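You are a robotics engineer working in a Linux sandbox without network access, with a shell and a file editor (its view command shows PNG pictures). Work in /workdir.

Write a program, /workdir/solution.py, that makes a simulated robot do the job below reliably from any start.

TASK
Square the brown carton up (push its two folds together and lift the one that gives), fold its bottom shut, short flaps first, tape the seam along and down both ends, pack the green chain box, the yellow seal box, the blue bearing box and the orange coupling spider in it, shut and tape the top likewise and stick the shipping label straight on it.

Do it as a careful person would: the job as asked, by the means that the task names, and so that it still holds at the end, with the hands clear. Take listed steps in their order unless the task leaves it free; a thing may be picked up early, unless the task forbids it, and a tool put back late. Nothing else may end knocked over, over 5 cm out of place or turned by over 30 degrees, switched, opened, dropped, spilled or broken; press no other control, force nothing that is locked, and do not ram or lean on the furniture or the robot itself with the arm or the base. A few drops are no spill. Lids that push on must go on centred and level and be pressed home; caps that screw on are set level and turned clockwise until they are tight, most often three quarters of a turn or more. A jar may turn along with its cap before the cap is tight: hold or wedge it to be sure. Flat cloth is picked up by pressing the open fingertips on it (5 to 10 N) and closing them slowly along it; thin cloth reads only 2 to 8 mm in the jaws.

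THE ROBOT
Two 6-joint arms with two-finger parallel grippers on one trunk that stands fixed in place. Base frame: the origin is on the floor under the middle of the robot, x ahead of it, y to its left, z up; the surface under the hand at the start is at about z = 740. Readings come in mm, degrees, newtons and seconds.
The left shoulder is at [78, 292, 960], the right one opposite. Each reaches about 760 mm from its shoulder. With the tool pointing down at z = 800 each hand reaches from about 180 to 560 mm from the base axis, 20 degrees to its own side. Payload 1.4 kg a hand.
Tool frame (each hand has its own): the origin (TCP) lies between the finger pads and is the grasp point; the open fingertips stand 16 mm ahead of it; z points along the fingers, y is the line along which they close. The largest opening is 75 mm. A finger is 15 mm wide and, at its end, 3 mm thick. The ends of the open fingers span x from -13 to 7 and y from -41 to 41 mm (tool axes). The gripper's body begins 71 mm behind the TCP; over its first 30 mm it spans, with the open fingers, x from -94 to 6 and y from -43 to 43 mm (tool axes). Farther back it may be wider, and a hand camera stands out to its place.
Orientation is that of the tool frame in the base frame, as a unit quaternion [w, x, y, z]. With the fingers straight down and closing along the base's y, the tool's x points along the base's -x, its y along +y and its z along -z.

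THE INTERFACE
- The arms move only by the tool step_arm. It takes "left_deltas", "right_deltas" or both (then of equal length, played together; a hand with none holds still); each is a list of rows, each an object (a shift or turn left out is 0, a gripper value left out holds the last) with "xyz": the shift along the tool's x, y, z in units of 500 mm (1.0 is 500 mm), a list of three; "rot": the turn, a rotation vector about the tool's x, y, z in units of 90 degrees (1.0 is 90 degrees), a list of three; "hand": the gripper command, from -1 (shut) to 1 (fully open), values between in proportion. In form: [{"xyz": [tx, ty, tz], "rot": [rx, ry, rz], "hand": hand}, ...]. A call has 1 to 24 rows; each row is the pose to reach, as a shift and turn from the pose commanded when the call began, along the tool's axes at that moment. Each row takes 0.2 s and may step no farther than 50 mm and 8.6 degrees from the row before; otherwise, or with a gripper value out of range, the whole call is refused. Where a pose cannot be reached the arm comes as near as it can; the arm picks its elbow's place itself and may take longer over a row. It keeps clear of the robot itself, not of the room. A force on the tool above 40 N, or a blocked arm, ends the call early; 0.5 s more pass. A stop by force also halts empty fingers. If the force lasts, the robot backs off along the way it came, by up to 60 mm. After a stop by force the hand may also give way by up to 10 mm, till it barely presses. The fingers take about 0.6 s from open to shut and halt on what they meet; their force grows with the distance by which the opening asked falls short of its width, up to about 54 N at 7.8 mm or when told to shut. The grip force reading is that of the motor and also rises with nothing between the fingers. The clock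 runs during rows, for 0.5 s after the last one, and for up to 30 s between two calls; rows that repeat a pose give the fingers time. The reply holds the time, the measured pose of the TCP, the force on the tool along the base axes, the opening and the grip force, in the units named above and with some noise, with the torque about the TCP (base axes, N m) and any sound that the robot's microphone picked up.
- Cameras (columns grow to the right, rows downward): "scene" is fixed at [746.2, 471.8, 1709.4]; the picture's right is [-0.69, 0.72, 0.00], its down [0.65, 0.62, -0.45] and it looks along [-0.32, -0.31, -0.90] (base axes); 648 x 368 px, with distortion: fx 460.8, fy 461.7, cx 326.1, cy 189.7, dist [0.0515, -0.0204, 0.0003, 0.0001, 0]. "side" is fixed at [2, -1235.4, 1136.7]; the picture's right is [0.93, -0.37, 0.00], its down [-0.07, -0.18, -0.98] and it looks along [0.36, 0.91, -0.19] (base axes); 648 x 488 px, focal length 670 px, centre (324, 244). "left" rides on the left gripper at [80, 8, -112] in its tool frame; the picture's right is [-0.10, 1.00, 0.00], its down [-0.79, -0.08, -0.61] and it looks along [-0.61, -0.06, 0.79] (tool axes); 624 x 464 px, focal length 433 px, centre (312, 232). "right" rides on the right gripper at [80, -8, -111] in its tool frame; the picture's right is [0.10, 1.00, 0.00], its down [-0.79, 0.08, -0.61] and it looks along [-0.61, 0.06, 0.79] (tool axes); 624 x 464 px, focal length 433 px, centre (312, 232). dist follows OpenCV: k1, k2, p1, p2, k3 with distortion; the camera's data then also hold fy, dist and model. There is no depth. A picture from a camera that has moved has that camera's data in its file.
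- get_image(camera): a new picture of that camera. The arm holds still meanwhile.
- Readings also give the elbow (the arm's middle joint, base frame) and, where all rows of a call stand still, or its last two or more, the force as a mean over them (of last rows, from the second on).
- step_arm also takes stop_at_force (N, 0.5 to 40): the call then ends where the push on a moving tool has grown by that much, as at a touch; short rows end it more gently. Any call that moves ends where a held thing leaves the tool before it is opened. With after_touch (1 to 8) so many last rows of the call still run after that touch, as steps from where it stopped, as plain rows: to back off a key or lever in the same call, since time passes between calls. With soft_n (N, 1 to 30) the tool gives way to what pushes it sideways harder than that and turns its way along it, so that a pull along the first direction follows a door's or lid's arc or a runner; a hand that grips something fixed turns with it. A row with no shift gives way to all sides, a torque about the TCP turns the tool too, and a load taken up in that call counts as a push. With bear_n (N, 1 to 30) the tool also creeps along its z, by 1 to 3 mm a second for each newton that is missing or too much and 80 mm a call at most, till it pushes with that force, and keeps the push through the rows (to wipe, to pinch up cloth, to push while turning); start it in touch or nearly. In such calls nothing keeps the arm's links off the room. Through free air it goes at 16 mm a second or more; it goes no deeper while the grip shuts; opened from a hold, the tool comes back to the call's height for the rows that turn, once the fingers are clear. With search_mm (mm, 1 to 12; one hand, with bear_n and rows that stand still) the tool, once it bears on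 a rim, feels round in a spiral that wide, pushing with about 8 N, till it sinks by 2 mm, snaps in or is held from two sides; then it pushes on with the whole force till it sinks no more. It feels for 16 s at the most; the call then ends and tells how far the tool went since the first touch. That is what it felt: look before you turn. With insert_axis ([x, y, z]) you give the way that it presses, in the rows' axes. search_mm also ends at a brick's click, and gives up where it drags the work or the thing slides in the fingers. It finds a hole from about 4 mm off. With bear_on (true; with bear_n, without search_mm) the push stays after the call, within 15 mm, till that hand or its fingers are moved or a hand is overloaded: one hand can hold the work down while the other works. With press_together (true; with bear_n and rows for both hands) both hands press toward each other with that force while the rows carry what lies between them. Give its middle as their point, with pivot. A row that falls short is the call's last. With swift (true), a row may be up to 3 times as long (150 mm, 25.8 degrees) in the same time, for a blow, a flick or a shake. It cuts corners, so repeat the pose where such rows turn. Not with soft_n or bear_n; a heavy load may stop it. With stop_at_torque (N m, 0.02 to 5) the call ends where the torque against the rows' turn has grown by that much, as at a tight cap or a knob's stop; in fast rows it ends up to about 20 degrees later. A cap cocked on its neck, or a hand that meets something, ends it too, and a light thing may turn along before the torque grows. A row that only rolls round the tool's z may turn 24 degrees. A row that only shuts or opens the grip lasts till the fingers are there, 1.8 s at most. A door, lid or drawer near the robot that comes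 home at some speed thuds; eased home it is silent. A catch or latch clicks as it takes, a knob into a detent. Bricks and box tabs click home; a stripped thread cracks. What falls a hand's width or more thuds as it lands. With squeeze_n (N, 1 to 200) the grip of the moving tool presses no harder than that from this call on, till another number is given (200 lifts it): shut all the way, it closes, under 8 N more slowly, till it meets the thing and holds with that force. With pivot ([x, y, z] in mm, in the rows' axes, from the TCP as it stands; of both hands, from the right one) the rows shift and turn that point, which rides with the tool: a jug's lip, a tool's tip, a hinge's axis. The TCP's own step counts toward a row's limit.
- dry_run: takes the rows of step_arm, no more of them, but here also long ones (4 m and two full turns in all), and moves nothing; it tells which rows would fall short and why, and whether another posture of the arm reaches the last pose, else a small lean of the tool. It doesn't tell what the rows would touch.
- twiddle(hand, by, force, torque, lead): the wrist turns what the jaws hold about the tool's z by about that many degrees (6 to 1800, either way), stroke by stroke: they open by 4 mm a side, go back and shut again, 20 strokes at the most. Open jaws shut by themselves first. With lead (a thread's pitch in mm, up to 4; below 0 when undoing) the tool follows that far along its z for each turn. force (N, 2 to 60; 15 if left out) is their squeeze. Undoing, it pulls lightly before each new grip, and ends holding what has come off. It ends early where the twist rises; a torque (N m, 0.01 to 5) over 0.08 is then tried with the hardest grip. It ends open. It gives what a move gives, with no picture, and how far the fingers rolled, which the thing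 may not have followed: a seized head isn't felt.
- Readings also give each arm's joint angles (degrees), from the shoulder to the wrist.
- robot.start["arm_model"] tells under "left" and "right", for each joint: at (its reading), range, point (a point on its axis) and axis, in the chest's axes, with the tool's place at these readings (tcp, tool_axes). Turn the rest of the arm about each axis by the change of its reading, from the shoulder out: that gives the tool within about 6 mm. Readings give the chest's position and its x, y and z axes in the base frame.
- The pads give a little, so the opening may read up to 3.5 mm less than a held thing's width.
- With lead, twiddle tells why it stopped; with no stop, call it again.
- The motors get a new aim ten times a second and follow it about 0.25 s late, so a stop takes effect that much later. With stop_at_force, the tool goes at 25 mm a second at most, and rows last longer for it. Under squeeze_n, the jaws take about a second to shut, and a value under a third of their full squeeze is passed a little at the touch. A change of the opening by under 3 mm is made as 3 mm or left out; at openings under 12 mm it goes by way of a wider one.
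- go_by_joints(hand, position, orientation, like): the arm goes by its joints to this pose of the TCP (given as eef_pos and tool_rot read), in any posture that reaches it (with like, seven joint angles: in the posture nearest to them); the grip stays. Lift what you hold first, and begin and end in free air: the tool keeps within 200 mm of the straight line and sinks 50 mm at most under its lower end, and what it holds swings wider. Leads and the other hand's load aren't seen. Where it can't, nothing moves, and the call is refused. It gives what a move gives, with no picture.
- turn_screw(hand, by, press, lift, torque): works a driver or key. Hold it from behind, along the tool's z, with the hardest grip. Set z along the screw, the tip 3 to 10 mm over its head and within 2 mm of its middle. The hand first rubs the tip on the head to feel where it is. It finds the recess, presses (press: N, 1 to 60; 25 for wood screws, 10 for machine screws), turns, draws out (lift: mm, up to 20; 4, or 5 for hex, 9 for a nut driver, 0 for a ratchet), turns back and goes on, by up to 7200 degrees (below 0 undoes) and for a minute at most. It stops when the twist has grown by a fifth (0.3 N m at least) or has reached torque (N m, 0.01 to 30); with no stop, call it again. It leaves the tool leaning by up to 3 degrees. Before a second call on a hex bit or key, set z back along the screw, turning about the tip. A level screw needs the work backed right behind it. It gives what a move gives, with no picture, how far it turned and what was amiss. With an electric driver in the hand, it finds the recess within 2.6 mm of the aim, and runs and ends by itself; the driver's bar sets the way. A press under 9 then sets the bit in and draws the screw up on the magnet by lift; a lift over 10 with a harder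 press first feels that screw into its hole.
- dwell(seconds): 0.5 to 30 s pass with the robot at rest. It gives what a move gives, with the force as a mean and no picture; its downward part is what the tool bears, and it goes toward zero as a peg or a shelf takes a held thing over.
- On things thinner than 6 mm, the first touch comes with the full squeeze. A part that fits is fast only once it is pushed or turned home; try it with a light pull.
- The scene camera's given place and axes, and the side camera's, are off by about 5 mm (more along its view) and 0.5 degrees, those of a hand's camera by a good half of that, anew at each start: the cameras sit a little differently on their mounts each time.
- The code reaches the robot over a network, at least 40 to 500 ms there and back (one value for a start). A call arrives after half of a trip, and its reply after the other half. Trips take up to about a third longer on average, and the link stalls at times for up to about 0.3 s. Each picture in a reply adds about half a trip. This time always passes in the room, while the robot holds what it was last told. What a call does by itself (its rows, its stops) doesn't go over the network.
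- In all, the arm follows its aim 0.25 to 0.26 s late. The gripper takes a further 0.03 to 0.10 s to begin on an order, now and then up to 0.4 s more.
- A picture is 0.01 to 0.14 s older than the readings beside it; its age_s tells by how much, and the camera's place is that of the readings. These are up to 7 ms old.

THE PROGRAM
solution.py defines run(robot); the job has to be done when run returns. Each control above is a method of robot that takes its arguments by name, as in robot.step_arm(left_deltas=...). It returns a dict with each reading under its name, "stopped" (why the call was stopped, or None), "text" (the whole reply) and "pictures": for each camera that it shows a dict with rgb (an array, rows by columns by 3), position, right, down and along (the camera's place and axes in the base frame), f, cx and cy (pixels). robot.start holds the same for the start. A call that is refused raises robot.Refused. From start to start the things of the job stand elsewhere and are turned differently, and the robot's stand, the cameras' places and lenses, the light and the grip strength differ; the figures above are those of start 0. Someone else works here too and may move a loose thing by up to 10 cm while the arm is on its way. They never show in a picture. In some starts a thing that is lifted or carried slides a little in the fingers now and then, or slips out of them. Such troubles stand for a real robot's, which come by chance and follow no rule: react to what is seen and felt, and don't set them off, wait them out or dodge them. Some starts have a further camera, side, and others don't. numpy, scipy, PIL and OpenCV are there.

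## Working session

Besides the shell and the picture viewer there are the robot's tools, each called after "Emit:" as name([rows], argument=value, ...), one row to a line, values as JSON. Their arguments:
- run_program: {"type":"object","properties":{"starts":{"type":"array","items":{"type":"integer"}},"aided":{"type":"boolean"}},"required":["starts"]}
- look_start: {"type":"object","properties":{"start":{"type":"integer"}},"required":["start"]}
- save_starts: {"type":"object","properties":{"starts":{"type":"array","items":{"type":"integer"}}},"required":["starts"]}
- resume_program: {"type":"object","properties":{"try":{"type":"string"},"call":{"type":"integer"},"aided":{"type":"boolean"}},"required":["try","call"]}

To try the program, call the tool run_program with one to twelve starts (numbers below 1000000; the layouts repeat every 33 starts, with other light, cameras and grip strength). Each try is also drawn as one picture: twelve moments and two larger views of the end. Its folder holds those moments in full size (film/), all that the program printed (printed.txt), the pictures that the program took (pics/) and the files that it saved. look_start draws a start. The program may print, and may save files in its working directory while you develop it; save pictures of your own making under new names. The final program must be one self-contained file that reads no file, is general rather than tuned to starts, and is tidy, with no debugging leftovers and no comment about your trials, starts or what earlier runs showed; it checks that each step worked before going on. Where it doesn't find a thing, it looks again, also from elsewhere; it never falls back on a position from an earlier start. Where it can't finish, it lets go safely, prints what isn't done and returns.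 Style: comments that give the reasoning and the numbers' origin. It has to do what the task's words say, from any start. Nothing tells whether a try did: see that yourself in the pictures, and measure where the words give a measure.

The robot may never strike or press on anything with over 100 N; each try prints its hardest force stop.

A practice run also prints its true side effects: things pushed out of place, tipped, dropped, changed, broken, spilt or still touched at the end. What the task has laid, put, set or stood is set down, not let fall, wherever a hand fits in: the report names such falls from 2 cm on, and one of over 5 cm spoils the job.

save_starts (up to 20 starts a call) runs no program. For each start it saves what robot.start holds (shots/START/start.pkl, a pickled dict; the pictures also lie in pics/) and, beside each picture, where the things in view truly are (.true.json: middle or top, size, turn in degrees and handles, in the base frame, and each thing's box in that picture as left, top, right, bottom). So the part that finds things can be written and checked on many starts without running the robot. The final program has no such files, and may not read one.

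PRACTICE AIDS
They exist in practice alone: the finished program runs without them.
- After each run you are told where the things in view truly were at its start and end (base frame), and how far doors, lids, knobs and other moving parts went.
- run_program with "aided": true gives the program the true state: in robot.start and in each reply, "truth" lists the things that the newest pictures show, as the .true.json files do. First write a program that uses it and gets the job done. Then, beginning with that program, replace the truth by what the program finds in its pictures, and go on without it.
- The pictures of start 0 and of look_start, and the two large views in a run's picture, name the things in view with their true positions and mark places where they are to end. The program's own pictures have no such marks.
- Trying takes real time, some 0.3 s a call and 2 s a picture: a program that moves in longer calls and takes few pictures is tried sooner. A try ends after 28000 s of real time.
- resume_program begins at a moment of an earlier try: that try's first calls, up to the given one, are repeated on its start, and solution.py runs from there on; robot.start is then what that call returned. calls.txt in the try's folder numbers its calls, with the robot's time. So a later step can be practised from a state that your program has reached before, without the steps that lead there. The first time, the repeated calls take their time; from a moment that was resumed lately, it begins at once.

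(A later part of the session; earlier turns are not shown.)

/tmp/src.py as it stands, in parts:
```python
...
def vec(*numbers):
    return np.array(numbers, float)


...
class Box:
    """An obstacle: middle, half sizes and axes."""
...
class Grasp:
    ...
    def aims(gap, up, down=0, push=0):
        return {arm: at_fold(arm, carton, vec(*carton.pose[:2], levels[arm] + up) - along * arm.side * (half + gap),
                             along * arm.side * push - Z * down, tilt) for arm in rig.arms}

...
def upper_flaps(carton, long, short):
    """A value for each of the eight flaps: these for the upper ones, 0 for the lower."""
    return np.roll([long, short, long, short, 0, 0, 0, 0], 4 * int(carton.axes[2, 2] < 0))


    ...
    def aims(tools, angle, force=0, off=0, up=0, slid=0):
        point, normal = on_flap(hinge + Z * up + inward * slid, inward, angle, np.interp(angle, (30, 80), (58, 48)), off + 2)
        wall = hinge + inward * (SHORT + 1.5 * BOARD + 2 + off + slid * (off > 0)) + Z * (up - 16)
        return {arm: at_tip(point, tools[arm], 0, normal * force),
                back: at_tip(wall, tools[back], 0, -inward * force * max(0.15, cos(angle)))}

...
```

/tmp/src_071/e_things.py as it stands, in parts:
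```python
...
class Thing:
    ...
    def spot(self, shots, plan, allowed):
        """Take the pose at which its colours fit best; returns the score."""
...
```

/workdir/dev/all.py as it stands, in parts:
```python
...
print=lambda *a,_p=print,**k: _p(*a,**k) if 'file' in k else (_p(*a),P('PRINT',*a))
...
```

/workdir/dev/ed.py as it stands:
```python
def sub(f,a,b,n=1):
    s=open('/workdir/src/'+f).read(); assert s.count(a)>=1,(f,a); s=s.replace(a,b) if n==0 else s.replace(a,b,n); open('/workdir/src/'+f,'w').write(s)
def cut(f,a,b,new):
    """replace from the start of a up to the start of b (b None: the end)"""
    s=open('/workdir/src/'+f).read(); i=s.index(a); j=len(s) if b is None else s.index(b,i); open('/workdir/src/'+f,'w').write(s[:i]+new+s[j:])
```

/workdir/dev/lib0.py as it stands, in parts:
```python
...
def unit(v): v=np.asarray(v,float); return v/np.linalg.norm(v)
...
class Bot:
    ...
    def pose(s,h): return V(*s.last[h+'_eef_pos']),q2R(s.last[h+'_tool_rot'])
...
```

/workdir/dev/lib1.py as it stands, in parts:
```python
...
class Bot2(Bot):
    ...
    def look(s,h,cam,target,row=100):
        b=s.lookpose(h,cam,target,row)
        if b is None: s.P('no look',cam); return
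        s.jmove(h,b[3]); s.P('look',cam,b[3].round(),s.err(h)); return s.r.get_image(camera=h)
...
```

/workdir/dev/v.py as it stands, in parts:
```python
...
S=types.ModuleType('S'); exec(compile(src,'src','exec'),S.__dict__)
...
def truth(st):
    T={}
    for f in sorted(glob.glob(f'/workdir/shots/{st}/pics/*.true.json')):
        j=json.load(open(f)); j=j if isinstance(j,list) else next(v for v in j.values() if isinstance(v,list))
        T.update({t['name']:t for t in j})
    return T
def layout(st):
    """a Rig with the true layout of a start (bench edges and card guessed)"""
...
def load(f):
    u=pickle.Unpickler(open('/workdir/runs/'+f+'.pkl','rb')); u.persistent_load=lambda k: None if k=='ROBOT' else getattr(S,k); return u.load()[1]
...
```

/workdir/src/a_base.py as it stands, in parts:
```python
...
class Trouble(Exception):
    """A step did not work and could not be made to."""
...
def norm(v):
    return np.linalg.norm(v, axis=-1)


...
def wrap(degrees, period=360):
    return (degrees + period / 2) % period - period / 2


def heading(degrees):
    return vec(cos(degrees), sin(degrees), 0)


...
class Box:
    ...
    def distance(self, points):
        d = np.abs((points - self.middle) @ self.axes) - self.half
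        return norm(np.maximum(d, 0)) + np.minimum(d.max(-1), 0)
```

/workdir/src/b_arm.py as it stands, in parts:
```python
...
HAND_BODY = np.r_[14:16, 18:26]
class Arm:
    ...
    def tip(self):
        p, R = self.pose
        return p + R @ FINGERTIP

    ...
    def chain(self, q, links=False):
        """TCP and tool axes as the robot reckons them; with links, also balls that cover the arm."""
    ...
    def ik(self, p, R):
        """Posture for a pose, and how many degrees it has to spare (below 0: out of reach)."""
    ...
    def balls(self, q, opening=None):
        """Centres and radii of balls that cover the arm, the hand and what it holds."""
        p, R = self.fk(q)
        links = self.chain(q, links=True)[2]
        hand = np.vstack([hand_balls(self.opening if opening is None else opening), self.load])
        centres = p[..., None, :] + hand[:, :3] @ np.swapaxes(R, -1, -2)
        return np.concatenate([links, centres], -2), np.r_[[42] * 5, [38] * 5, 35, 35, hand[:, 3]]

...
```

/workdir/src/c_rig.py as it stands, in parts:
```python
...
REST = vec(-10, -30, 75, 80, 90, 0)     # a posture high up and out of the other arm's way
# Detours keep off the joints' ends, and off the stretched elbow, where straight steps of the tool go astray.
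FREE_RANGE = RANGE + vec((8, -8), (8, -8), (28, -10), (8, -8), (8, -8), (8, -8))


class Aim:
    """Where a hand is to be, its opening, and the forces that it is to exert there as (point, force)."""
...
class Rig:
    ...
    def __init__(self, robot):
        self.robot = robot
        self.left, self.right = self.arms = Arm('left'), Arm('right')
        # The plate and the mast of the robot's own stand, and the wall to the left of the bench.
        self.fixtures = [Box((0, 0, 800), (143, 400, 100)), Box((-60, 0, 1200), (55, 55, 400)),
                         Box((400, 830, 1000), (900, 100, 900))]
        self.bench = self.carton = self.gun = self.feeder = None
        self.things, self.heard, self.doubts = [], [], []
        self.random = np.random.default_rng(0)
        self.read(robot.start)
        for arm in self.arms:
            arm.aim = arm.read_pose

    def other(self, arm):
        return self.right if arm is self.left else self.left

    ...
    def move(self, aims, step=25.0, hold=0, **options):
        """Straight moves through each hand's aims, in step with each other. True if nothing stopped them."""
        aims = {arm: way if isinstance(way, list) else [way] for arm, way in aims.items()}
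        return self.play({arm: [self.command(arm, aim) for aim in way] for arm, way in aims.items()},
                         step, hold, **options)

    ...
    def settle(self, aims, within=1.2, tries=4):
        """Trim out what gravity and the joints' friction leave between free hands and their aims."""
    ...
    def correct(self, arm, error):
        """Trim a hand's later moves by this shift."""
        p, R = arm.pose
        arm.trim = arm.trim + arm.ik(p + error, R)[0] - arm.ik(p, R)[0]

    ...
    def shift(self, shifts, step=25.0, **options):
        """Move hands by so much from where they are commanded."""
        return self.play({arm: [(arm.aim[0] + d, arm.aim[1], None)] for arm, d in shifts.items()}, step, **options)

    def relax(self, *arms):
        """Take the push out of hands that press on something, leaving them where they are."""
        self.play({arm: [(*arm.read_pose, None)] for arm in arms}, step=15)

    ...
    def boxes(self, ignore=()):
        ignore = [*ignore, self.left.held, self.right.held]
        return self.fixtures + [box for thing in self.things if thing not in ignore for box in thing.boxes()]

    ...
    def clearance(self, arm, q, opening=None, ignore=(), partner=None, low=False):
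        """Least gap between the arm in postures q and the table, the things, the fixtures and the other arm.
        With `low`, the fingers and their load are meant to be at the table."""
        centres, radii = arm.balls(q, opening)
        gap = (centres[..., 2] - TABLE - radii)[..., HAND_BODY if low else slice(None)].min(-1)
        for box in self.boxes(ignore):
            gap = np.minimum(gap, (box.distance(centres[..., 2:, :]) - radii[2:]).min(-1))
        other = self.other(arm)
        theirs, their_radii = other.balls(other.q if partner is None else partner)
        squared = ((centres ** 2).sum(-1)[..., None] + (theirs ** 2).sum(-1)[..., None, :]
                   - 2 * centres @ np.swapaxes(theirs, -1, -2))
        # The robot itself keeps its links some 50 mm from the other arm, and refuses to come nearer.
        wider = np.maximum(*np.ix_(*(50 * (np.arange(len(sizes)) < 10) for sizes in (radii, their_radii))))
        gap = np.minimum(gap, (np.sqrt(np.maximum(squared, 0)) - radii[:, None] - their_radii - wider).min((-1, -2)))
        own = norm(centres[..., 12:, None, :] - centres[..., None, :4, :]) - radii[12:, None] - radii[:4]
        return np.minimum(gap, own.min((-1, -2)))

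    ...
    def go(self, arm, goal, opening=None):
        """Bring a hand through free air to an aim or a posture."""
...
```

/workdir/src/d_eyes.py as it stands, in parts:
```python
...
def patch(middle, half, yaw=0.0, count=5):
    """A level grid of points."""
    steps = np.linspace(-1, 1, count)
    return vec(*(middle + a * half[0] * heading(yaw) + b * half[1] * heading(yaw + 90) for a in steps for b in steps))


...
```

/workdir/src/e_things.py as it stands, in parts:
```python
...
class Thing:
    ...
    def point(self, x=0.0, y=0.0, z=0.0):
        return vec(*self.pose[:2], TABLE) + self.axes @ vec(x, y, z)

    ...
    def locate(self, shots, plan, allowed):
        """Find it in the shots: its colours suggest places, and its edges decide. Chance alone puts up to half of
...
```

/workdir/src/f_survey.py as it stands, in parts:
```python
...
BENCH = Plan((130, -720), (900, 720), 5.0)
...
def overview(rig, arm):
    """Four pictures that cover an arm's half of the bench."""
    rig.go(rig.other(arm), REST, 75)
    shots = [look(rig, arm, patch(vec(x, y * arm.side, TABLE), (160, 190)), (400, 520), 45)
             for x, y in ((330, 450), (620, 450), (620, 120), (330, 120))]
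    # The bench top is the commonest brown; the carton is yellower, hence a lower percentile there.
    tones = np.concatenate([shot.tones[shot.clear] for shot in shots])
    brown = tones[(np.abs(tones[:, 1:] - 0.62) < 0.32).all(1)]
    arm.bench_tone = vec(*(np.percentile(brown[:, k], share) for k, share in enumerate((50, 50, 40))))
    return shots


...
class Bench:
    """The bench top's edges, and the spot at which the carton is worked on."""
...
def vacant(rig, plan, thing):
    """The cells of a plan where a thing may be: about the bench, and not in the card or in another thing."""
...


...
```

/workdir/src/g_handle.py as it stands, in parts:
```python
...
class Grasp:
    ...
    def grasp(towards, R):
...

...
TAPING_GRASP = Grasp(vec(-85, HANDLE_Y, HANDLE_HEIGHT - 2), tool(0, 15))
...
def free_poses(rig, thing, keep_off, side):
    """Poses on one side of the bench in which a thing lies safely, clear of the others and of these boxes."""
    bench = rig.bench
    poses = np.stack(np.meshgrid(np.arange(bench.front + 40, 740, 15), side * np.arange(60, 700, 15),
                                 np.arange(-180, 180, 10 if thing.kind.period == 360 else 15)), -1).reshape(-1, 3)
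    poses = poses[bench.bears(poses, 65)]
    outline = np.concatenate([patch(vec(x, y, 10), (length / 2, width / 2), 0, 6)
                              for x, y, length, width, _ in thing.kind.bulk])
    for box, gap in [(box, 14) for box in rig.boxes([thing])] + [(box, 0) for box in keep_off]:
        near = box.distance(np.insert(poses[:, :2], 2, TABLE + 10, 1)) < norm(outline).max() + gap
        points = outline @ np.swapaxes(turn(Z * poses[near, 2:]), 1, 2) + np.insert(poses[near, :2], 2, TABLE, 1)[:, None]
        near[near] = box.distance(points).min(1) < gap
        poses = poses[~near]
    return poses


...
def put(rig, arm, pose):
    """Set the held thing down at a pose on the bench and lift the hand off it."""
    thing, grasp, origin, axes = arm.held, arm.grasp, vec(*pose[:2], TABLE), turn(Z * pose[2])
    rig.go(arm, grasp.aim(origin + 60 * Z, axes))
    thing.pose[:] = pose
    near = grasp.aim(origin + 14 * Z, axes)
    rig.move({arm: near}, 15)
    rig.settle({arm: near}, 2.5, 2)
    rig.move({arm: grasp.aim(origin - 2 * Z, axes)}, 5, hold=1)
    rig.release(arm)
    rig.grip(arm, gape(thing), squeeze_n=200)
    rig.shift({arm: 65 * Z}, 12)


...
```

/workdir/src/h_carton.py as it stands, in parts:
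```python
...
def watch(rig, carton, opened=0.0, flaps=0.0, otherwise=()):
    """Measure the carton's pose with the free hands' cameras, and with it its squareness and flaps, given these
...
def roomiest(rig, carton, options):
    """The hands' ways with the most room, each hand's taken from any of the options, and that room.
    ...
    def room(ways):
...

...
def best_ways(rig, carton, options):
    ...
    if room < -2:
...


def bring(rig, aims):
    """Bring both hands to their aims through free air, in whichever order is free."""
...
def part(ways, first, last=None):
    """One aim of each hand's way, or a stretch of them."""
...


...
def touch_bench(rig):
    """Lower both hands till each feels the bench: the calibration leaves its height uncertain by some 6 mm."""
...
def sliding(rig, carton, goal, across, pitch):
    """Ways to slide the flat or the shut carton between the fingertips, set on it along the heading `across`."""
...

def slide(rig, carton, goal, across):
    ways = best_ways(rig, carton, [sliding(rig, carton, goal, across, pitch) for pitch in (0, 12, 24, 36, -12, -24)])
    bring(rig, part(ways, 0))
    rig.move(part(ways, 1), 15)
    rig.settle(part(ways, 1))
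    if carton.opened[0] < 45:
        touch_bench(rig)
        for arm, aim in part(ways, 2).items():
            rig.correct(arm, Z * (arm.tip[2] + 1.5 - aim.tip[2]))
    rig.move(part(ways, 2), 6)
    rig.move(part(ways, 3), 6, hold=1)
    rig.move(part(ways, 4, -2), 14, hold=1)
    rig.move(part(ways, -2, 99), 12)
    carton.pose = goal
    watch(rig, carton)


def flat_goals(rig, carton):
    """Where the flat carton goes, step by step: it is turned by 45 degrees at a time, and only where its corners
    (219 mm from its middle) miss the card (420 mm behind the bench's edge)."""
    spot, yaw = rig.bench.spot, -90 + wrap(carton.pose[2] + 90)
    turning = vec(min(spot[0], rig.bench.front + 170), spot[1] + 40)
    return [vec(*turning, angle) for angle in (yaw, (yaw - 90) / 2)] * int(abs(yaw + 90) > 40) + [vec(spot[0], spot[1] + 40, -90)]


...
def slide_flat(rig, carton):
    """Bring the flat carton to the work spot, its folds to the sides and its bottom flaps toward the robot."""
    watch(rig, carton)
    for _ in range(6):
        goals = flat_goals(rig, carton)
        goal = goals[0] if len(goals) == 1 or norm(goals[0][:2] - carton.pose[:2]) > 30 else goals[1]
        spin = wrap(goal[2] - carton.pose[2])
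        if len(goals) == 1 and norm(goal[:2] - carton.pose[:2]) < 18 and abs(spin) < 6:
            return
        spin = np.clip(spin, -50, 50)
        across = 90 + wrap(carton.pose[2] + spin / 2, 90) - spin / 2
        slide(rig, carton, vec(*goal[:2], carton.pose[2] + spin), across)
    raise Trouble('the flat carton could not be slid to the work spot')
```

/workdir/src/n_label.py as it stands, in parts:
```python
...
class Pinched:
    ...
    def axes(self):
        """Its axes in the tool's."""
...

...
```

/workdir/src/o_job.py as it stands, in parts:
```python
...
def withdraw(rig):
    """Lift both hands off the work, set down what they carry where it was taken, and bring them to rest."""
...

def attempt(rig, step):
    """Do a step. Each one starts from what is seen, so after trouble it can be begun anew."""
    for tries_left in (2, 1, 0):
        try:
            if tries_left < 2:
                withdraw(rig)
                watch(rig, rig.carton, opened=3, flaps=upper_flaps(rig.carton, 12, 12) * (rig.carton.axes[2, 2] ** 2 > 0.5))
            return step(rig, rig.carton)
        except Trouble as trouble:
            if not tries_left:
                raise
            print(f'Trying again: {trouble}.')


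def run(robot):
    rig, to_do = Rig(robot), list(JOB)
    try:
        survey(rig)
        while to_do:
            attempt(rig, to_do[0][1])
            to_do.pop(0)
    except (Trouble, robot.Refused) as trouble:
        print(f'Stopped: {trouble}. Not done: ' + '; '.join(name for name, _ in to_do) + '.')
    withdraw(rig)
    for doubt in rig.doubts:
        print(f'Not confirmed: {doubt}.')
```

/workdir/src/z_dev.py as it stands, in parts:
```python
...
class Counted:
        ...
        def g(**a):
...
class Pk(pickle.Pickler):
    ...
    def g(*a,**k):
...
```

```bash
cd /workdir && grep -h "robot's body" runs/07*/trace.txt runs/06*/trace.txt | cut -c1-330 | head -12; cat src/m_pack.py; cat runs/071_start24/log.txt | cut -c1-160 | head -40
```

```text
286 575 main/attempt/tape_seam/take_gun/pick/move L[ 246  335 1229] F[0 0 0] g75 R[ 269 -406  830] F[ 0 -1  1] g49  {'right hand out of reach, approached as f': "row 1 (row 1: the arm would meet the robot's body; short by 7.0 mm and 0.0 degrees)"}
287 576 main/attempt/tape_seam/take_gun/pick/move L[ 246  335 1229] F[0 0 1] g75 R[ 269 -405  826] F[0 0 1] g49  {'right hand out of reach, approached as f': "row 1 (row 1: the arm would meet the robot's body; short by 10.0 mm and 0.0 degrees)"}
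288 576 main/attempt/tape_seam/take_gun/pick/settle/move L[ 246  335 1229] F[0 0 0] g75 R[ 269 -405  826] F[1 0 0] g49  {'right hand out of reach, approached as f': "row 1 (row 1: the arm would meet the robot's body; short by 19.0 mm and 1.0 degrees)"}
289 577 main/attempt/tape_seam/take_gun/pick/settle/move L[ 246  335 1229] F[ 1  0 -1] g75 R[ 269 -405  826] F[-1  0  1] g49  {'right hand out of reach, approached as f': "row 1 (row 1: the arm would meet the robot's body; short by 21.0 mm and 1.0 degrees)"}
290 578 main/attempt/tape_seam/take_gun/pick/move L[ 246  335 1229] F[0 0 0] g75 R[ 269 -405  826] F[0 0 1] g49  {'right hand out of reach, approached as f': "row 1 (row 1: the arm would meet the robot's body; short by 8.0 mm and 0.0 degrees)"}
298 593 main/attempt/tape_seam/take_gun/pick/move L[ 246  335 1229] F[ 0 -1  0] g75 R[ 272 -405  830] F[-1  1  0] g49  {'right hand out of reach, approached as f': "row 1 (row 1: the arm would meet the robot's body; short by 5.0 mm and 0.0 degrees)"}
267 466 main/attempt/slide_flat/slide/move L[263 201 774] F[0 0 1] g0 R[540 -94 767] F[ 0 -1  1] g0  {'left hand out of reach, approached as fa': "row 1 (row 1: the arm would meet the robot's body; short by 3.0 mm and 0.0 degrees)"}
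268 467 main/attempt/slide_flat/slide/settle/move L[263 201 774] F[0 0 1] g0 R[538 -94 757] F[-3 -1  1] g0  {'left hand out of reach, approached as fa': "row 1 (row 1: the arm would meet the robot's body; short by 19.0 mm and 1.0 degrees)"}
269 468 main/attempt/slide_flat/slide/settle/move L[263 201 774] F[-1  0  2] g0 R[540 -93 756] F[-4 -1  1] g0  {'left hand out of reach, approached as fa': "row 1 (row 1: the arm would meet the robot's body; short by 23.0 mm and 1.0 degrees)"}
270 468 main/attempt/slide_flat/slide/move L[263 201 774] F[0 1 1] g0 R[535 -90 755] F[ 4  1 -1] g0  {'left hand out of reach, approached as fa': "row 1 (row 1: the arm would meet the robot's body; short by 5.0 mm and 0.0 degrees)"}
271 469 main/attempt/slide_flat/slide/move L[263 201 774] F[ 0 -1  1] g0 R[532 -91 755] F[ 3  1 -2] g0  {'left hand out of reach, approached as fa': "row 1 (row 1: the arm would meet the robot's body; short by 11.0 mm and 1.0 degrees)"}
272 470 main/attempt/slide_flat/slide/move L[263 201 774] F[0 0 1] g0 R[536 -94 757] F[-4  0  1] g0  {'left hand out of reach, approached as fa': "row 1 (row 1: the arm would meet the robot's body; short by 12.0 mm and 3.0 degrees)"}


# ------------------------------------------------------------------- packing

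# The hand, 190 mm long and 125 wide, fits into the carton only at its middle, and its wrist motor clears the flaps
# only while the fingers are rolled away from the robot. So the first good is pushed aside, and the others are
# stacked beside it, out of the short flaps' sweep. Each berth is the height of what the good lies on, the hand's
# lean and roll, the fingertips' place along the carton, and how far from its middle the good is held.
BERTHS = dict(zip(GOODS, ((0, 12, 12, 21, 0), (0, 15, 14, 27, 20), (30, 6, 14, 11, 9), (50, 0, 14, 1, 0))))
FLOOR, RIM = TABLE + 2 * BOARD + 1, TABLE + BOARD + 2 * HINGE[LONG] + FLAP


def packing_heading(rig):
    """The carton's heading for packing: nearly square to the left arm, so that its wrist motor points across."""
    return bearing(rig.bench.spot - rig.left.base) + 81


def in_carton(rig, carton, ahead, outward, z, lean, roll, opening=None):
    towards = carton.lengthwise(packing_heading(rig))
    tip = vec(*carton.pose[:2], z) + heading(towards) * ahead + heading(towards - 90) * outward
    return at_tip(tip, tool(towards, lean, -roll), opening)


def packing_grasps(good):
    """Grasps that leave a good nearly level in its berth, the best first."""
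    _, lean, _, _, ahead = BERTHS[good.name]
    return good_grasps(good, [lean + more for more in (0, -5, 5, -10, 10, -15, -20)], [0], ahead)


def look_in(rig, carton, wanted=None):
    """Measure the open carton from above. Returns for each good whose colour shows in it how far outward it reaches.
    For a good that is `wanted` it looks up to three times, as a wall or gloss can hide it."""
    towards, shots, found = carton.lengthwise(packing_heading(rig)), [], {}
    while not shots or wanted and wanted.name not in found and len(shots) < 3:
        shot = look(rig, rig.left, patch(carton.middle + Z * 80, (LONG / 2, SHORT / 2), towards, 3), (230, 320),
                    66 if shots else 77, unlike=shots)
        shots.append(shot)
        share, seen = match([shot], carton, 24, 9, 0, upper_flaps(carton, 1.5, 1.5))
        if share > 0.5:
            vars(carton).update(vars(seen))
        else:
            watch(rig, carton, flaps=upper_flaps(carton, 3, 3))
            rig.go(rig.right, REST)
        plan = Plan(carton.pose[:2] - 130, carton.pose[:2] + 130, 3.0)
        ahead, inward = np.moveaxis((plan.xy - carton.pose[:2]) @ turn(Z * towards)[:2, :2], -1, 0)
        for name, (colour, _, _, height) in GOODS.items():
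            test = COLOURS['pale ' * (colour == 'orange' and wanted is not None and wanted.name == name) + colour]
            cells = plan.share([shot], FLOOR + BERTHS[name][0] + height, test) * rectangle(LONG - 10, SHORT - 10)(ahead, inward) > 0
            # 40 cells are a quarter of the smallest good.
            if cells.sum() > 40:
                found[name] = np.percentile(-inward[cells], 95)
    return found


def stow(rig, carton, good):
    """Lower the held good into its berth. Rolled with the hand, it comes down on its edge."""
    arm, (base, lean, roll, ahead, _) = rig.left, BERTHS[good.name]
    _, _, width, height = GOODS[good.name]
    rest = FLOOR + base + (height - 12) * cos(roll) + width / 2 * sin(roll)
    above, low, at = (in_carton(rig, carton, ahead, 70 * sin(roll), z, lean, roll) for z in (RIM + 50, rest + 15, rest - 2))
    rig.go(arm, above)
    rig.settle({arm: above}, 2.0, 2)
    rig.move({arm: low}, 12)
    rig.settle({arm: low}, 2.0, 2)
    rig.move({arm: at}, 4, hold=1)
    rig.release(arm)
    rig.grip(arm, good.kind.width + 10, squeeze_n=200)
    rig.move({arm: [Aim(at.p - at.R[:, 2] * 16, at.R), in_carton(rig, carton, ahead, 70 * sin(roll), rest + 40, lean, roll), above]}, 12)


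def push_aside(rig, carton, good):
    """Push the first good against the near wall with the shut fingertips."""
    arm, (_, lean, _, ahead, _) = rig.left, BERTHS[good.name]
    way = [in_carton(rig, carton, ahead, outward, z, lean, roll, 0) for outward, z, roll in (
        (30, RIM + 30, 20), (35, FLOOR + 60, 22), (57, FLOOR + 36, 26), (57, FLOOR + 14, 26), (18, FLOOR + 14, 15),
        (-21, FLOOR + 14, 4), (-8, FLOOR + 20, 6), (10, FLOOR + 60, 12), (15, RIM + 30, 14))]
    rig.go(arm, way[0])
    rig.move({arm: way[1:3]}, 12)
    rig.settle({arm: way[2]}, 2.0, 2)
    rig.move({arm: way[3:6]}, 7, hold=2)
    rig.move({arm: way[6:]}, 12)


def carry_in(rig, carton, good):
    """Bring a good from the bench into the carton, by way of another place if it cannot be gripped as its berth needs."""
    arm, keep_off = rig.left, [Box(carton.middle, (190, 190, 100))]
    for _ in range(8):
        grasps = [grasp for grasp in packing_grasps(good) if ease(rig, arm, good, good.pose[None], grasp)[0] > 6]
        try:
            if not grasps:
                set_aside(rig, arm, good, good_grasps(good), keep_off, packing_grasps(good)[:6], packing_grasps(good))
            elif pick(rig, arm, good, grasps[0]):
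                return stow(rig, carton, good)
        except Slipped:
            rig.shift({arm: Z * max(40, RIM + 40 - arm.tip[2])}, 12)
            if norm(good.pose[:2] - carton.pose[:2]) < 110 and good.name in look_in(rig, carton, good):
                return None
            find(rig, arm, good)
    raise Trouble(f'the {good.name} could not be packed')


def pack(rig, carton):
    turn_to(rig, carton, packing_heading(rig))
    rig.go(rig.right, REST)
    look_in(rig, carton)
    for good in [thing for thing in rig.things if thing.name in GOODS]:
        carry_in(rig, carton, good)
        rig.things.remove(good)
        found = look_in(rig, carton, good)
        if good.name not in found:
            rig.doubts.append(f'the {good.name} in the carton')
        for _ in range(3):
            if good.name == next(iter(BERTHS)) and found.get(good.name, 0) > -12:
                push_aside(rig, carton, good)
                found = {good.name: -50, **look_in(rig, carton)}
{'front': np.float64(270.0), 'right': np.float64(-560.0), 'left': np.float64(650.0), 'spot': array([430.,  20., 740.])} [518.1 104.3   0.7]
MARK k0 57 t=125 real=105
## 0 clear the work spot
   sight 59 tape g True 0.81 [ 523.  -159.4    3.5] ([493, -171, 769], 3.0)
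   line_up True 0.84 [-1.1  0.4  0.6]
   pick 66 tape g True g22
   put 72 [ 385. -330.   50.]
   sight 75 blue b True 1.00 [618.9 272.5 -42. ] ([624, 274, 750], -42.0)
   line_up True 1.00 [-1.2  2.8  0.2]
   pick 82 blue b True g55
   put 88 [580. 405.  30.]
   sight 90 orange False 0.44 [ 295. -235.  -30.] ([334, 457, 749], -38.0)
   sight 92 orange False 0.00 [ 295. -235.  -30.] ([334, 457, 749], -38.0)
   sight 94 orange False 0.49 [ 295. -235.  -30.] ([334, 457, 749], -38.0)
   sight 96 orange False 0.25 [ 295. -235.  -30.] ([334, 457, 749], -38.0)
   sight 117 orange False 0.42 [280. 180. -60.] ([334, 457, 749], -38.0)
   sight 119 orange False 0.41 [280. 180. -60.] ([334, 457, 749], -38.0)
   sight 121 orange False 0.23 [280. 180. -60.] ([334, 457, 749], -38.0)
PRINT Trying again: the orange coupling spider was not found.
   watch 130 0.95 [518.8 105.2   0.8] op[1.6]  | 
   sight 134 orange False 0.19 [280. 180. -60.] ([334, 457, 749], -38.0)
   sight 136 orange False 0.18 [280. 180. -60.] ([334, 457, 749], -38.0)
   sight 138 orange False 0.49 [280. 180. -60.] ([334, 457, 749], -38.0)
   sight 140 orange False 0.36 [280. 180. -60.] ([334, 457, 749], -38.0)
   sight 161 orange False 0.19 [ 425. -445.  -90.] ([334, 457, 749], -38.0)
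   sight 164 orange False 0.15 [ 425. -445.  -90.] ([334, 457, 749], -38.0)
   sight 166 orange False 0.25 [ 425. -445.  -90.] ([334, 457, 749], -38.0)
PRINT Trying again: the orange coupling spider was not found.
   watch 175 0.98 [519.2 104.8   0.8] op[1.7]  | 
MARK k1 177 t=376 real=304
## 1 slide the flat carton to it
   watch 182 0.91 [517.3 104.7   0.7] op[1.7]  | 
   watch 203 0.87 [437.1  62.3   0.6] op[1.7]  | 
   watch 227 0.96 [419.4  68.7 -35.4] op[1.7]  | 
PRINT Trying again: there is no room to work on the carton.
   watch 237 0.91 [419.7  68.6 -35.2] op[1.7]  | 
   watch 241 0.92 [420.5  68.5 -35.1] op[1.7]  | 
PRINT Trying again: there is no room to work on the carton.
   watch 250 0.94 [420.6  68.8 -35.4] op[1.7]  | 
   watch 254 0.87 [419.7  70.8 -35.2] op[1.7]  | 
```

```bash
cd /workdir && grep -l "robot's body" runs/*/trace.txt; grep -n "put\|tape g" runs/071_start20/log.txt | head; cat > /tmp/t.py <<'E'
import sys; sys.path.insert(0,'dev')
from v import *
rig=load('071_start20/k8'); a=rig.right; g=rig.gun; print(g.pose,a.offset,a.seat)
for z in (70,60,26,0):
    aim=S.TAPING_GRASP.aim(g.point(z=z),g.axes); q=a.ik(aim.p,aim.R)[0]
    for qq in (q,q-a.offset):
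        c,r=a.balls(qq,49); d=rig.fixtures[0].distance(c)-r; k=np.argsort(d[2:])[:3]+2
        print(z,a.chain(qq)[0],qq,[(i,c[i].round().tolist(),round(d[i])) for i in k])
rig=load('071_start24/crash'); print([(t.name,t.pose) for t in rig.things])
c=rig.carton; goals=S.flat_goals(rig,c); print(goals)
goal=goals[1]; spin=S.wrap(goal[2]-c.pose[2]); across=90+S.wrap(c.pose[2]+spin/2,90)-spin/2; print(spin,across)
for things in (rig.things,[t for t in rig.things if 'orange' not in t.name]):
    rig.things=things
    for p in (0,12,24,36,-12,-24):
        w=S.sliding(rig,c,S.vec(*goal[:2],c.pose[2]+spin),across,p); print(p,[np.round(rig.room({a:w[a]},[c])) for a in rig.arms])
E
python3 /tmp/t.py
```

```text
runs/067_start12/trace.txt
runs/071_start20/trace.txt
4:   sight 60 tape g True 0.86 [ 485.  -269.2   -9.1] ([445, -273, 769], -8.0)
6:   pick 67 tape g True g22
7:   put 73 [ 325. -345.   40.]
11:   put 90 [400. 390.   0.]
15:   put 108 [ 565.  405. -150.]
43:   sight 283 tape g True 0.85 [ 326.8 -336.4   37.2] ([304, -366, 769], 38.0)
50:   pick 292 tape g False g49
51:   sight 295 tape g True 0.84 [ 329.  -336.    37.4] ([304, -366, 769], 38.0)
54:   pick 302 tape g True g22
58:   put 356 [ 325. -330.   60.]
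[ 325. -345.   40.] [-0.8  0.5  0.3 -0.9 -2.2  1.7] [-1.  -2.2 -3.4 -0.3 -1.   0. ]
70 [ 275.5 -416.6  835.1] [-48.5   4.2 140.2  36.1  75.5  91.5] [(np.int64(15), [199.0, -442.0, 872.0], 46), (np.int64(21), [210.0, -475.0, 904.0], 61), (np.int64(14), [231.0, -415.0, 871.0], 63)]
70 [ 271.6 -415.9  834.8] [-47.7   3.7 139.9  37.   77.7  89.8] [(np.int64(15), [197.0, -444.0, 874.0], 46), (np.int64(14), [228.0, -416.0, 872.0], 60), (np.int64(21), [211.0, -475.0, 907.0], 61)]
60 [ 275.4 -416.5  825.1] [-48.5   6.  141.2  33.3  75.5  91.5] [(np.int64(15), [199.0, -442.0, 862.0], 46), (np.int64(21), [210.0, -475.0, 894.0], 61), (np.int64(14), [231.0, -415.0, 861.0], 63)]
60 [ 271.6 -416.   824.8] [-47.7   5.5 140.9  34.2  77.7  89.8] [(np.int64(15), [197.0, -444.0, 864.0], 46), (np.int64(14), [228.0, -416.0, 862.0], 60), (np.int64(21), [211.0, -475.0, 897.0], 61)]
26 [ 274.8 -416.3  791.1] [-48.6  13.  144.   23.5  75.5  91.4] [(np.int64(15), [199.0, -442.0, 828.0], 46), (np.int64(21), [210.0, -475.0, 860.0], 61), (np.int64(14), [231.0, -415.0, 827.0], 63)]
26 [ 271.3 -416.1  790.6] [-47.8  12.5 143.8  24.4  77.7  89.7] [(np.int64(15), [198.0, -444.0, 830.0], 46), (np.int64(14), [228.0, -416.0, 827.0], 61), (np.int64(21), [211.0, -476.0, 863.0], 62)]
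0 [ 274.4 -416.2  765.1] [-48.7  19.2 145.4  16.   75.5  91.4] [(np.int64(15), [199.0, -442.0, 802.0], 46), (np.int64(21), [210.0, -475.0, 834.0], 61), (np.int64(14), [231.0, -415.0, 801.0], 63)]
0 [ 271.  -416.2  764.5] [-47.8  18.7 145.1  16.8  77.7  89.6] [(np.int64(15), [198.0, -444.0, 804.0], 46), (np.int64(14), [229.0, -416.0, 801.0], 61), (np.int64(21), [211.0, -476.0, 837.0], 62)]
[('carton', array([419.7,  70.8, -35.2])), ('tape gun', array([ 385., -330.,   50.])), ('label feeder', array([ 575., -385.,    6.])), ('green chain box', array([460., 450.,  54.])), ('yellow seal box', array([ 355., -585.,  -54.])), ('blue bearing box', array([580., 405.,  30.])), ('orange coupling spider', array([ 425., -445.,  -90.]))]
[array([430. ,  60. , -35.2]), array([430. ,  60. , -62.6]), array([430.,  60., -90.])]
-27.40528430108094 144.8105686021619
0 [array([10.,  6.]), array([-138., -138.])]
12 [array([ 8., -7.]), array([-97., -97.])]
24 [array([  7., -18.]), array([-56., -56.])]
36 [array([  7., -26.]), array([-14., -14.])]
-12 [array([16., 21.]), array([-177., -177.])]
-24 [array([22., 11.]), array([-213., -213.])]
0 [array([10.,  6.]), array([-138., -138.])]
12 [array([ 8., -7.]), array([-97., -97.])]
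24 [array([  7., -18.]), array([-56., -56.])]
36 [array([  7., -26.]), array([-14., -14.])]
-12 [array([16., 21.]), array([-177., -177.])]
-24 [array([22., 11.]), array([-213., -213.])]
```

```bash
cd /workdir && grep -n "watch" runs/067_start12/log.txt | head -8 | cut -c1-100; cat dev/benches.json | python3 -c "
import json,sys; B=json.load(sys.stdin); print(sorted(round(v[0]) for v in B.values()))"; cat > /tmp/t.py <<'E'
import sys; sys.path.insert(0,'dev')
from v import *
print([(st,*np.round(layout(st).things[-1].pose).astype(int).tolist()) for st in range(33)])
E
python3 /tmp/t.py; grep -n "^26[5-9] \|^ *26[5-9][ :]" runs/067_start12/calls.txt | cut -c1-200
```

```text
49:   watch 137 0.81 [473.4  27.9  -0. ] op[1.9]  | 
75:   watch 223 0.95 [474.3  28.3   0.1] op[1.9]  | 
76:   watch 240 0.92 [406.1  59.2  -0.3] op[1.9]  | 
77:   watch 257 0.94 [405.4  62.  -44.5] op[1.9]  | 
84: ! 276 n/attempt/slide_flat/slide/watch/look/go stopped in row 3 (right hand): the force on the t
85:   watch 279 0.68 [404.1  59.5 -44.7] op[1.9]  | 
92: ! 297 n/attempt/slide_flat/slide/watch/look/go stopped in row 3 (right hand): the force on the t
93:   watch 300 0.93 [391.3  75.2 -45.2] op[1.9]  | 
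265:265 464.2 s step_arm
266:266 465.1 s step_arm
267:267 465.9 s step_arm
268:268 466.7 s step_arm
269:269 467.5 s step_armcat: dev/benches.json: No such file or directory
Traceback (most recent call last):
  File "<string>", line 2, in <module>
    import json,sys; B=json.load(sys.stdin); print(sorted(round(v[0]) for v in B.values()))
                       ~~~~~~~~~^^^^^^^^^^^
json.decoder.JSONDecodeError: Expecting value: line 1 column 1 (char 0)
Traceback (most recent call last):
  File "/tmp/t.py", line 3, in <module>
    print([(st,*np.round(layout(st).things[-1].pose).astype(int).tolist()) for st in range(33)])
                         ~~~~~~^^^^
  File "/workdir/dev/v.py", line 51, in layout
    B=json.load(open('/workdir/dev/benches.json')).get(str(st))
                ~~~~^^^^^^^^^^^^^^^^^^^^^^^^^^^^^
FileNotFoundError: [Errno 2] No such file or directory: '/workdir/dev/benches.json'
```

View /workdir/start0/pics/000_side.png

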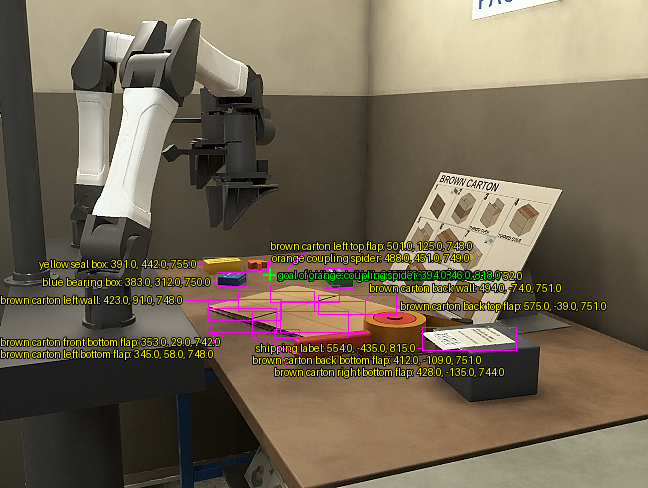

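```bash
cd /workdir && cat > /tmp/t.py <<'E'
import sys; sys.path.insert(0,'dev')
from v import *
c=np.array([2,-1235.4,1136.7]); A=np.array([[0.93,-0.37,0],[-0.07,-0.18,-0.98],[0.36,0.91,-0.19]])
for u,v in((198,352),(196,385),(0,385),(150,272)):
    d=np.array([(u-324)/670,(v-244)/670,1])@A
    print((u,v),[ (c+d*(z-c[2])/d[2]).round().tolist() for z in (900,890,860)])
out=[]
for st in range(33):
    tt=truth(st)['brown carton']; out.append((st,*np.round(np.array(tt['centre'][:2])+75*S.heading(tt['yaw'])[:2]).astype(int).tolist(),int(tt['yaw'])))
print(out)
rig=load('067_start12/k1'); rig.carton=[t for t in rig.things if t.name=='carton'][0]; c=rig.carton; c.pose[:]=405.4,62,-44.5; a=rig.left
goal=S.flat_goals(rig,c)[1]; spin=S.wrap(goal[2]-c.pose[2]); across=90+S.wrap(c.pose[2]+spin/2,90)-spin/2
for p in (0,12,24,-12,-24):
    w=S.sliding(rig,c,S.vec(*goal[:2],c.pose[2]+spin),across,p)[a][1]; q=a.ik(w.p,w.R)[0]-a.offset
    cc,r=a.balls(q,0); d=rig.fixtures[0].distance(cc)-r; k=np.argsort(d[2:])[:3]+2
    print(p,a.chain(q)[0],[(int(i),cc[i].round().tolist(),round(d[i])) for i in k])
E
python3 /tmp/t.py; grep -h "'front'" runs/07*/log.txt | cut -c1-40
```

```text
(198, 352) [[120.0, -589.0, 900.0], [125.0, -561.0, 890.0], [140.0, -480.0, 860.0]]
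(196, 385) [[102.0, -672.0, 900.0], [106.0, -648.0, 890.0], [119.0, -577.0, 860.0]]
(0, 385) [[-60.0, -608.0, 900.0], [-63.0, -581.0, 890.0], [-71.0, -501.0, 860.0]]
(150, 272) [[120.0, -212.0, 900.0], [125.0, -169.0, 890.0], [140.0, -39.0, 860.0]]
{'front': np.float64(220.0), 'right': np
{'front': np.float64(230.0), 'right': np
{'front': np.float64(230.0), 'right': np
{'front': np.float64(235.0), 'right': np
{'front': np.float64(325.0), 'right': np
{'front': np.float64(180.0), 'right': np
{'front': np.float64(270.0), 'right': npTraceback (most recent call last):
  File "/tmp/t.py", line 9, in <module>
    tt=truth(st)['brown carton']; out.append((st,*np.round(np.array(tt['centre'][:2])+75*S.heading(tt['yaw'])[:2]).astype(int).tolist(),int(tt['yaw'])))
       ~~~~~~~~~^^^^^^^^^^^^^^^^
KeyError: 'brown carton'
```

```bash
cd /workdir && ls shots | tr '\n' ' '; ls shots/0 shots/0/pics shots/5/pics 2>&1 | head -20; sed -i "s/^for st in range(33):/for st in [s for s in range(33) if 'brown carton' in truth(s)]:/" /tmp/t.py; python3 /tmp/t.py | tail -6
```

```text
0 1 10 11 12 13 14 15 16 17 18 19 2 20 21 22 23 24 25 26 27 28 29 3 30 31 32 4 5 6 7 8 9 shots/0:
pics
start.pkl

shots/0/pics:
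000_left.json
000_left.png
000_left.true.json
000_right.json
000_right.png
000_right.true.json
000_scene.json
000_scene.png
000_scene.true.json
000_side.json
000_side.png
000_side.true.json

shots/5/pics:
000_left.json
[(0, 464, -5, -67), (1, 360, 69, -84), (2, 426, 1, -88), (3, 481, -52, -71), (4, 531, 92, -78), (6, 463, -74, -79), (7, 496, -59, -96), (8, 290, -107, -95), (10, 362, 14, -84), (11, 515, -5, -90), (12, 472, 23, -1), (13, 413, -6, -92), (14, 375, -1, -96), (15, 465, 45, -90), (17, 492, 28, -66), (18, 477, 60, -71), (19, 401, -29, -62), (20, 402, -19, -90), (21, 436, 64, -78), (22, 327, -6, -85), (23, 350, 0, -87), (24, 526, 104, 1), (26, 415, -55, -90), (28, 465, -5, -90), (29, 515, 95, -90), (30, 465, -55, -90), (31, 443, -26, -102), (32, 434, -19, -71)]
0 [263.4 201.6 775.5] [(25, [181.0, 174.0, 873.0], 22), (24, [203.0, 199.0, 880.0], 55), (23, [222.0, 220.0, 885.0], 74)]
12 [260.7 196.5 779.1] [(25, [166.0, 155.0, 857.0], 7), (24, [186.0, 180.0, 870.0], 38), (10, [217.0, 251.0, 936.0], 54)]
24 [257.  191.2 780.9] [(25, [153.0, 139.0, 836.0], -6), (24, [171.0, 162.0, 856.0], 23), (10, [190.0, 225.0, 936.0], 31)]
-12 [265.  205.8 773.4] [(25, [199.0, 194.0, 886.0], 40), (24, [222.0, 219.0, 886.0], 74), (23, [241.0, 240.0, 886.0], 93)]
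-24 [265.9 209.2 770.4] [(25, [218.0, 215.0, 894.0], 59), (24, [241.0, 240.0, 888.0], 93), (23, [259.0, 260.0, 881.0], 111)]
```

```bash
cd /workdir && cat > /tmp/e.py <<'E'
import sys; sys.path.insert(0,'dev')
from ed import *
sub('c_rig.py',"""        # The plate and the mast of the robot's own stand, and the wall to the left of the bench.
        self.fixtures = [Box((0, 0, 800), (143, 400, 100)), Box((-60, 0, 1200), (55, 55, 400)),
                         Box((400, 830, 1000), (900, 100, 900))]
""","""        self.fixtures = [PLATE, MAST, WALL]
""")
sub('c_rig.py',"""(8, -8), (8, -8), (8, -8))
""","""(8, -8), (8, -8), (8, -8))
# The robot's own stand, and the wall to the left of the bench, as the side camera shows them.
PLATE, MAST, WALL = Box((0, 0, 790), (143, 480, 80)), Box((-60, 0, 1200), (55, 55, 400)), Box((400, 830, 1000), (900, 100, 900))
""")
sub('c_rig.py',"""        # The robot itself keeps its links some 50 mm from the other arm, and refuses to come nearer.
""","""        # The robot itself keeps its hands 20 mm from its plate and its links 50 from the other arm.
        gap = np.minimum(gap, (PLATE.distance(centres[..., HAND_BODY, :]) - radii[HAND_BODY] - 20).min(-1))
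""")
sub('g_handle.py',"[(box, 14) for box in rig.boxes([thing])] + [(box, 0) for box in keep_off]","[(box, 14) for box in rig.boxes([thing])] + [(box, 0) for box in keep_off] + [(PLATE, 80)]")
sub('g_handle.py',"""    thing.pose[:] = pose
    near = grasp.aim(origin + 14 * Z, axes)
    rig.move({arm: near}, 15)
""","""    near = grasp.aim(origin + 14 * Z, axes)
    if not rig.move({arm: near}, 10) and norm(arm.tip - near.tip) > 12:
        raise Trouble(f'something is in the way of the {thing.name}')
    thing.pose[:] = pose
""")
cut('h_carton.py',"def slide(rig","def flat_goals",'''def skim(rig, aims):
    """Trim both hands so that at these aims they are just off the bench: fingertips pushed along it dig in."""
    touch_bench(rig)
    floors = {arm: arm.tip[2] for arm in aims}
    for arm, aim in aims.items():
        rig.correct(arm, Z * (floors[arm] + 1 - aim.tip[2]))
    for _ in range(5):
        low = [arm for arm in aims if arm.tip[2] < floors[arm] + 1.3]
        for arm in low:
            rig.correct(arm, Z)
        if low:
            rig.move(aims, 6)


def slide(rig, carton, goal, *headings):
    """Slide the flat or the shut carton to a pose, held along the first of these headings that has room."""
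    choices = [[sliding(rig, carton, goal, across, pitch) for pitch in (0, 12, -12, 24, -24, 36, 46)] for across in headings]
    ways = best_ways(rig, carton, max(choices, key=lambda options: min(4, roomiest(rig, carton, options)[1])))
    bring(rig, part(ways, 0))
    rig.move(part(ways, 1), 15)
    rig.settle(part(ways, 1))
    if carton.opened[0] < 45:
        skim(rig, part(ways, 2))
    if rig.move(part(ways, 2, 4), 6, hold=1) and max(arm.force[2] for arm in ways) < 14 and rig.move(part(ways, 4, -2), 14, hold=1):
        rig.move(part(ways, -2, 99), 12)
        carton.pose = goal
    else:
        rig.relax(*ways)
        rig.shift({arm: 70 * Z + unit((arm.tip - carton.middle) * (1, 1, 0)) * 20 for arm in ways}, 10)
    watch(rig, carton)


''')
sub('h_carton.py',"""        slide(rig, carton, vec(*goal[:2], carton.pose[2] + spin), across)""","""        slide(rig, carton, vec(*goal[:2], carton.pose[2] + spin), across, across - 90 * np.sign(across + spin / 2 - 90))""")
cut('o_job.py',"def attempt(","def run(",'''def take_stock(rig, carton):
    """Look at everything anew."""
    shots = [shot for arm in rig.arms if not len(arm.load) for shot in overview(rig, arm)]
    for thing in rig.things[1:]:
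        thing.locate(shots, BENCH, vacant(rig, BENCH, thing) & (norm(BENCH.xy - thing.pose[:2]) < 150))
    loose = (carton.axes[2, 2] ** 2 > 0.5) * (carton.flaps != 90)
    watch(rig, carton, opened=3, flaps=upper_flaps(carton, 12, 12) * loose)


def attempt(rig, step):
    """Do a step. Each one starts from what is seen, so after trouble it can be begun anew."""
    for tries_left in (2, 1, 0):
        try:
            if tries_left < 2:
                withdraw(rig)
                take_stock(rig, rig.carton)
            return step(rig, rig.carton)
        except Trouble as trouble:
            if not tries_left:
                raise
            print(f'Trying again: {trouble}.')


''')
sub('f_survey.py',"""    rig.go(rig.other(arm), REST, 75)
    shots = [look(rig, arm, patch(vec(x, y * arm.side""","""    rig.go(rig.other(arm), REST)
    shots = [look(rig, arm, patch(vec(x, y * arm.side""")
E
python3 /tmp/e.py; cat > /tmp/t.py <<'E'
import sys; sys.path.insert(0,'dev')
from v import *
rig=load('071_start24/k1'); c=rig.carton; rig.things=[c]; rig.fixtures[:3]=S.PLATE,S.MAST,S.WALL; rig.fixtures=rig.fixtures[:3]
for front in (180,230,270,325,350):
    rig.bench=S.Bench(front,-600,600); o=[]
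    for yaw in list(range(-145,16,10)):
        c.pose[:]=*rig.bench.spot[:2],yaw; c.pose[:2]=S.flat_goals(rig,c)[0][:2]
        goals=S.flat_goals(rig,c); goal=goals[len(goals)>1]; spin=np.clip(S.wrap(goal[2]-yaw),-50,50); across=90+S.wrap(yaw+spin/2,90)-spin/2
        r=[S.roomiest(rig,c,[S.sliding(rig,c,S.vec(*goal[:2],yaw+spin),a,p) for p in (0,12,-12,24,-24,36,46)])[1] for a in (across,across-90*np.sign(across+spin/2-90))]
        o.append('%d:%d/%d'%(yaw,*r))
    print(front,*o)
E
python3 /tmp/t.py
```

```text
180 -145:-15/-9 -135:-19/-13 -125:15/-119 -115:15/-119 -105:15/-119 -95:15/-119 -85:15/-91 -75:15/-91 -65:15/-91 -55:15/-91 -45:-19/-12 -35:-19/-9 -25:-4/-19 -15:2/-17 -5:10/-66 5:11/-110 15:11/-150
230 -145:3/7 -135:11/7 -125:15/-119 -115:15/-119 -105:15/-119 -95:15/-119 -85:15/-91 -75:15/-91 -65:15/-91 -55:15/-91 -45:11/-1 -35:3/7 -25:14/-15 -15:15/-66 -5:15/-114 5:15/-158 15:15/-195
270 -145:7/6 -135:15/-17 -125:15/-119 -115:15/-119 -105:15/-119 -95:15/-119 -85:15/-91 -75:15/-91 -65:15/-91 -55:15/-91 -45:15/-5 -35:7/7 -25:14/-44 -15:15/-96 -5:15/-144 5:15/-186 15:15/-223
325 -145:-5/-8 -135:15/-32 -125:15/-133 -115:15/-133 -105:15/-133 -95:15/-133 -85:15/-106 -75:15/-106 -65:15/-106 -55:15/-106 -45:13/-19 -35:-5/2 -25:7/-59 -15:15/-111 -5:15/-158 5:15/-201 15:15/-237
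350 -145:-29/-32 -135:7/-56 -125:15/-157 -115:15/-157 -105:15/-157 -95:15/-157 -85:15/-131 -75:15/-131 -65:15/-131 -55:15/-131 -45:7/-44 -35:-30/-22 -25:0/-84 -15:7/-135 -5:15/-183 5:15/-225 15:15/-260
```

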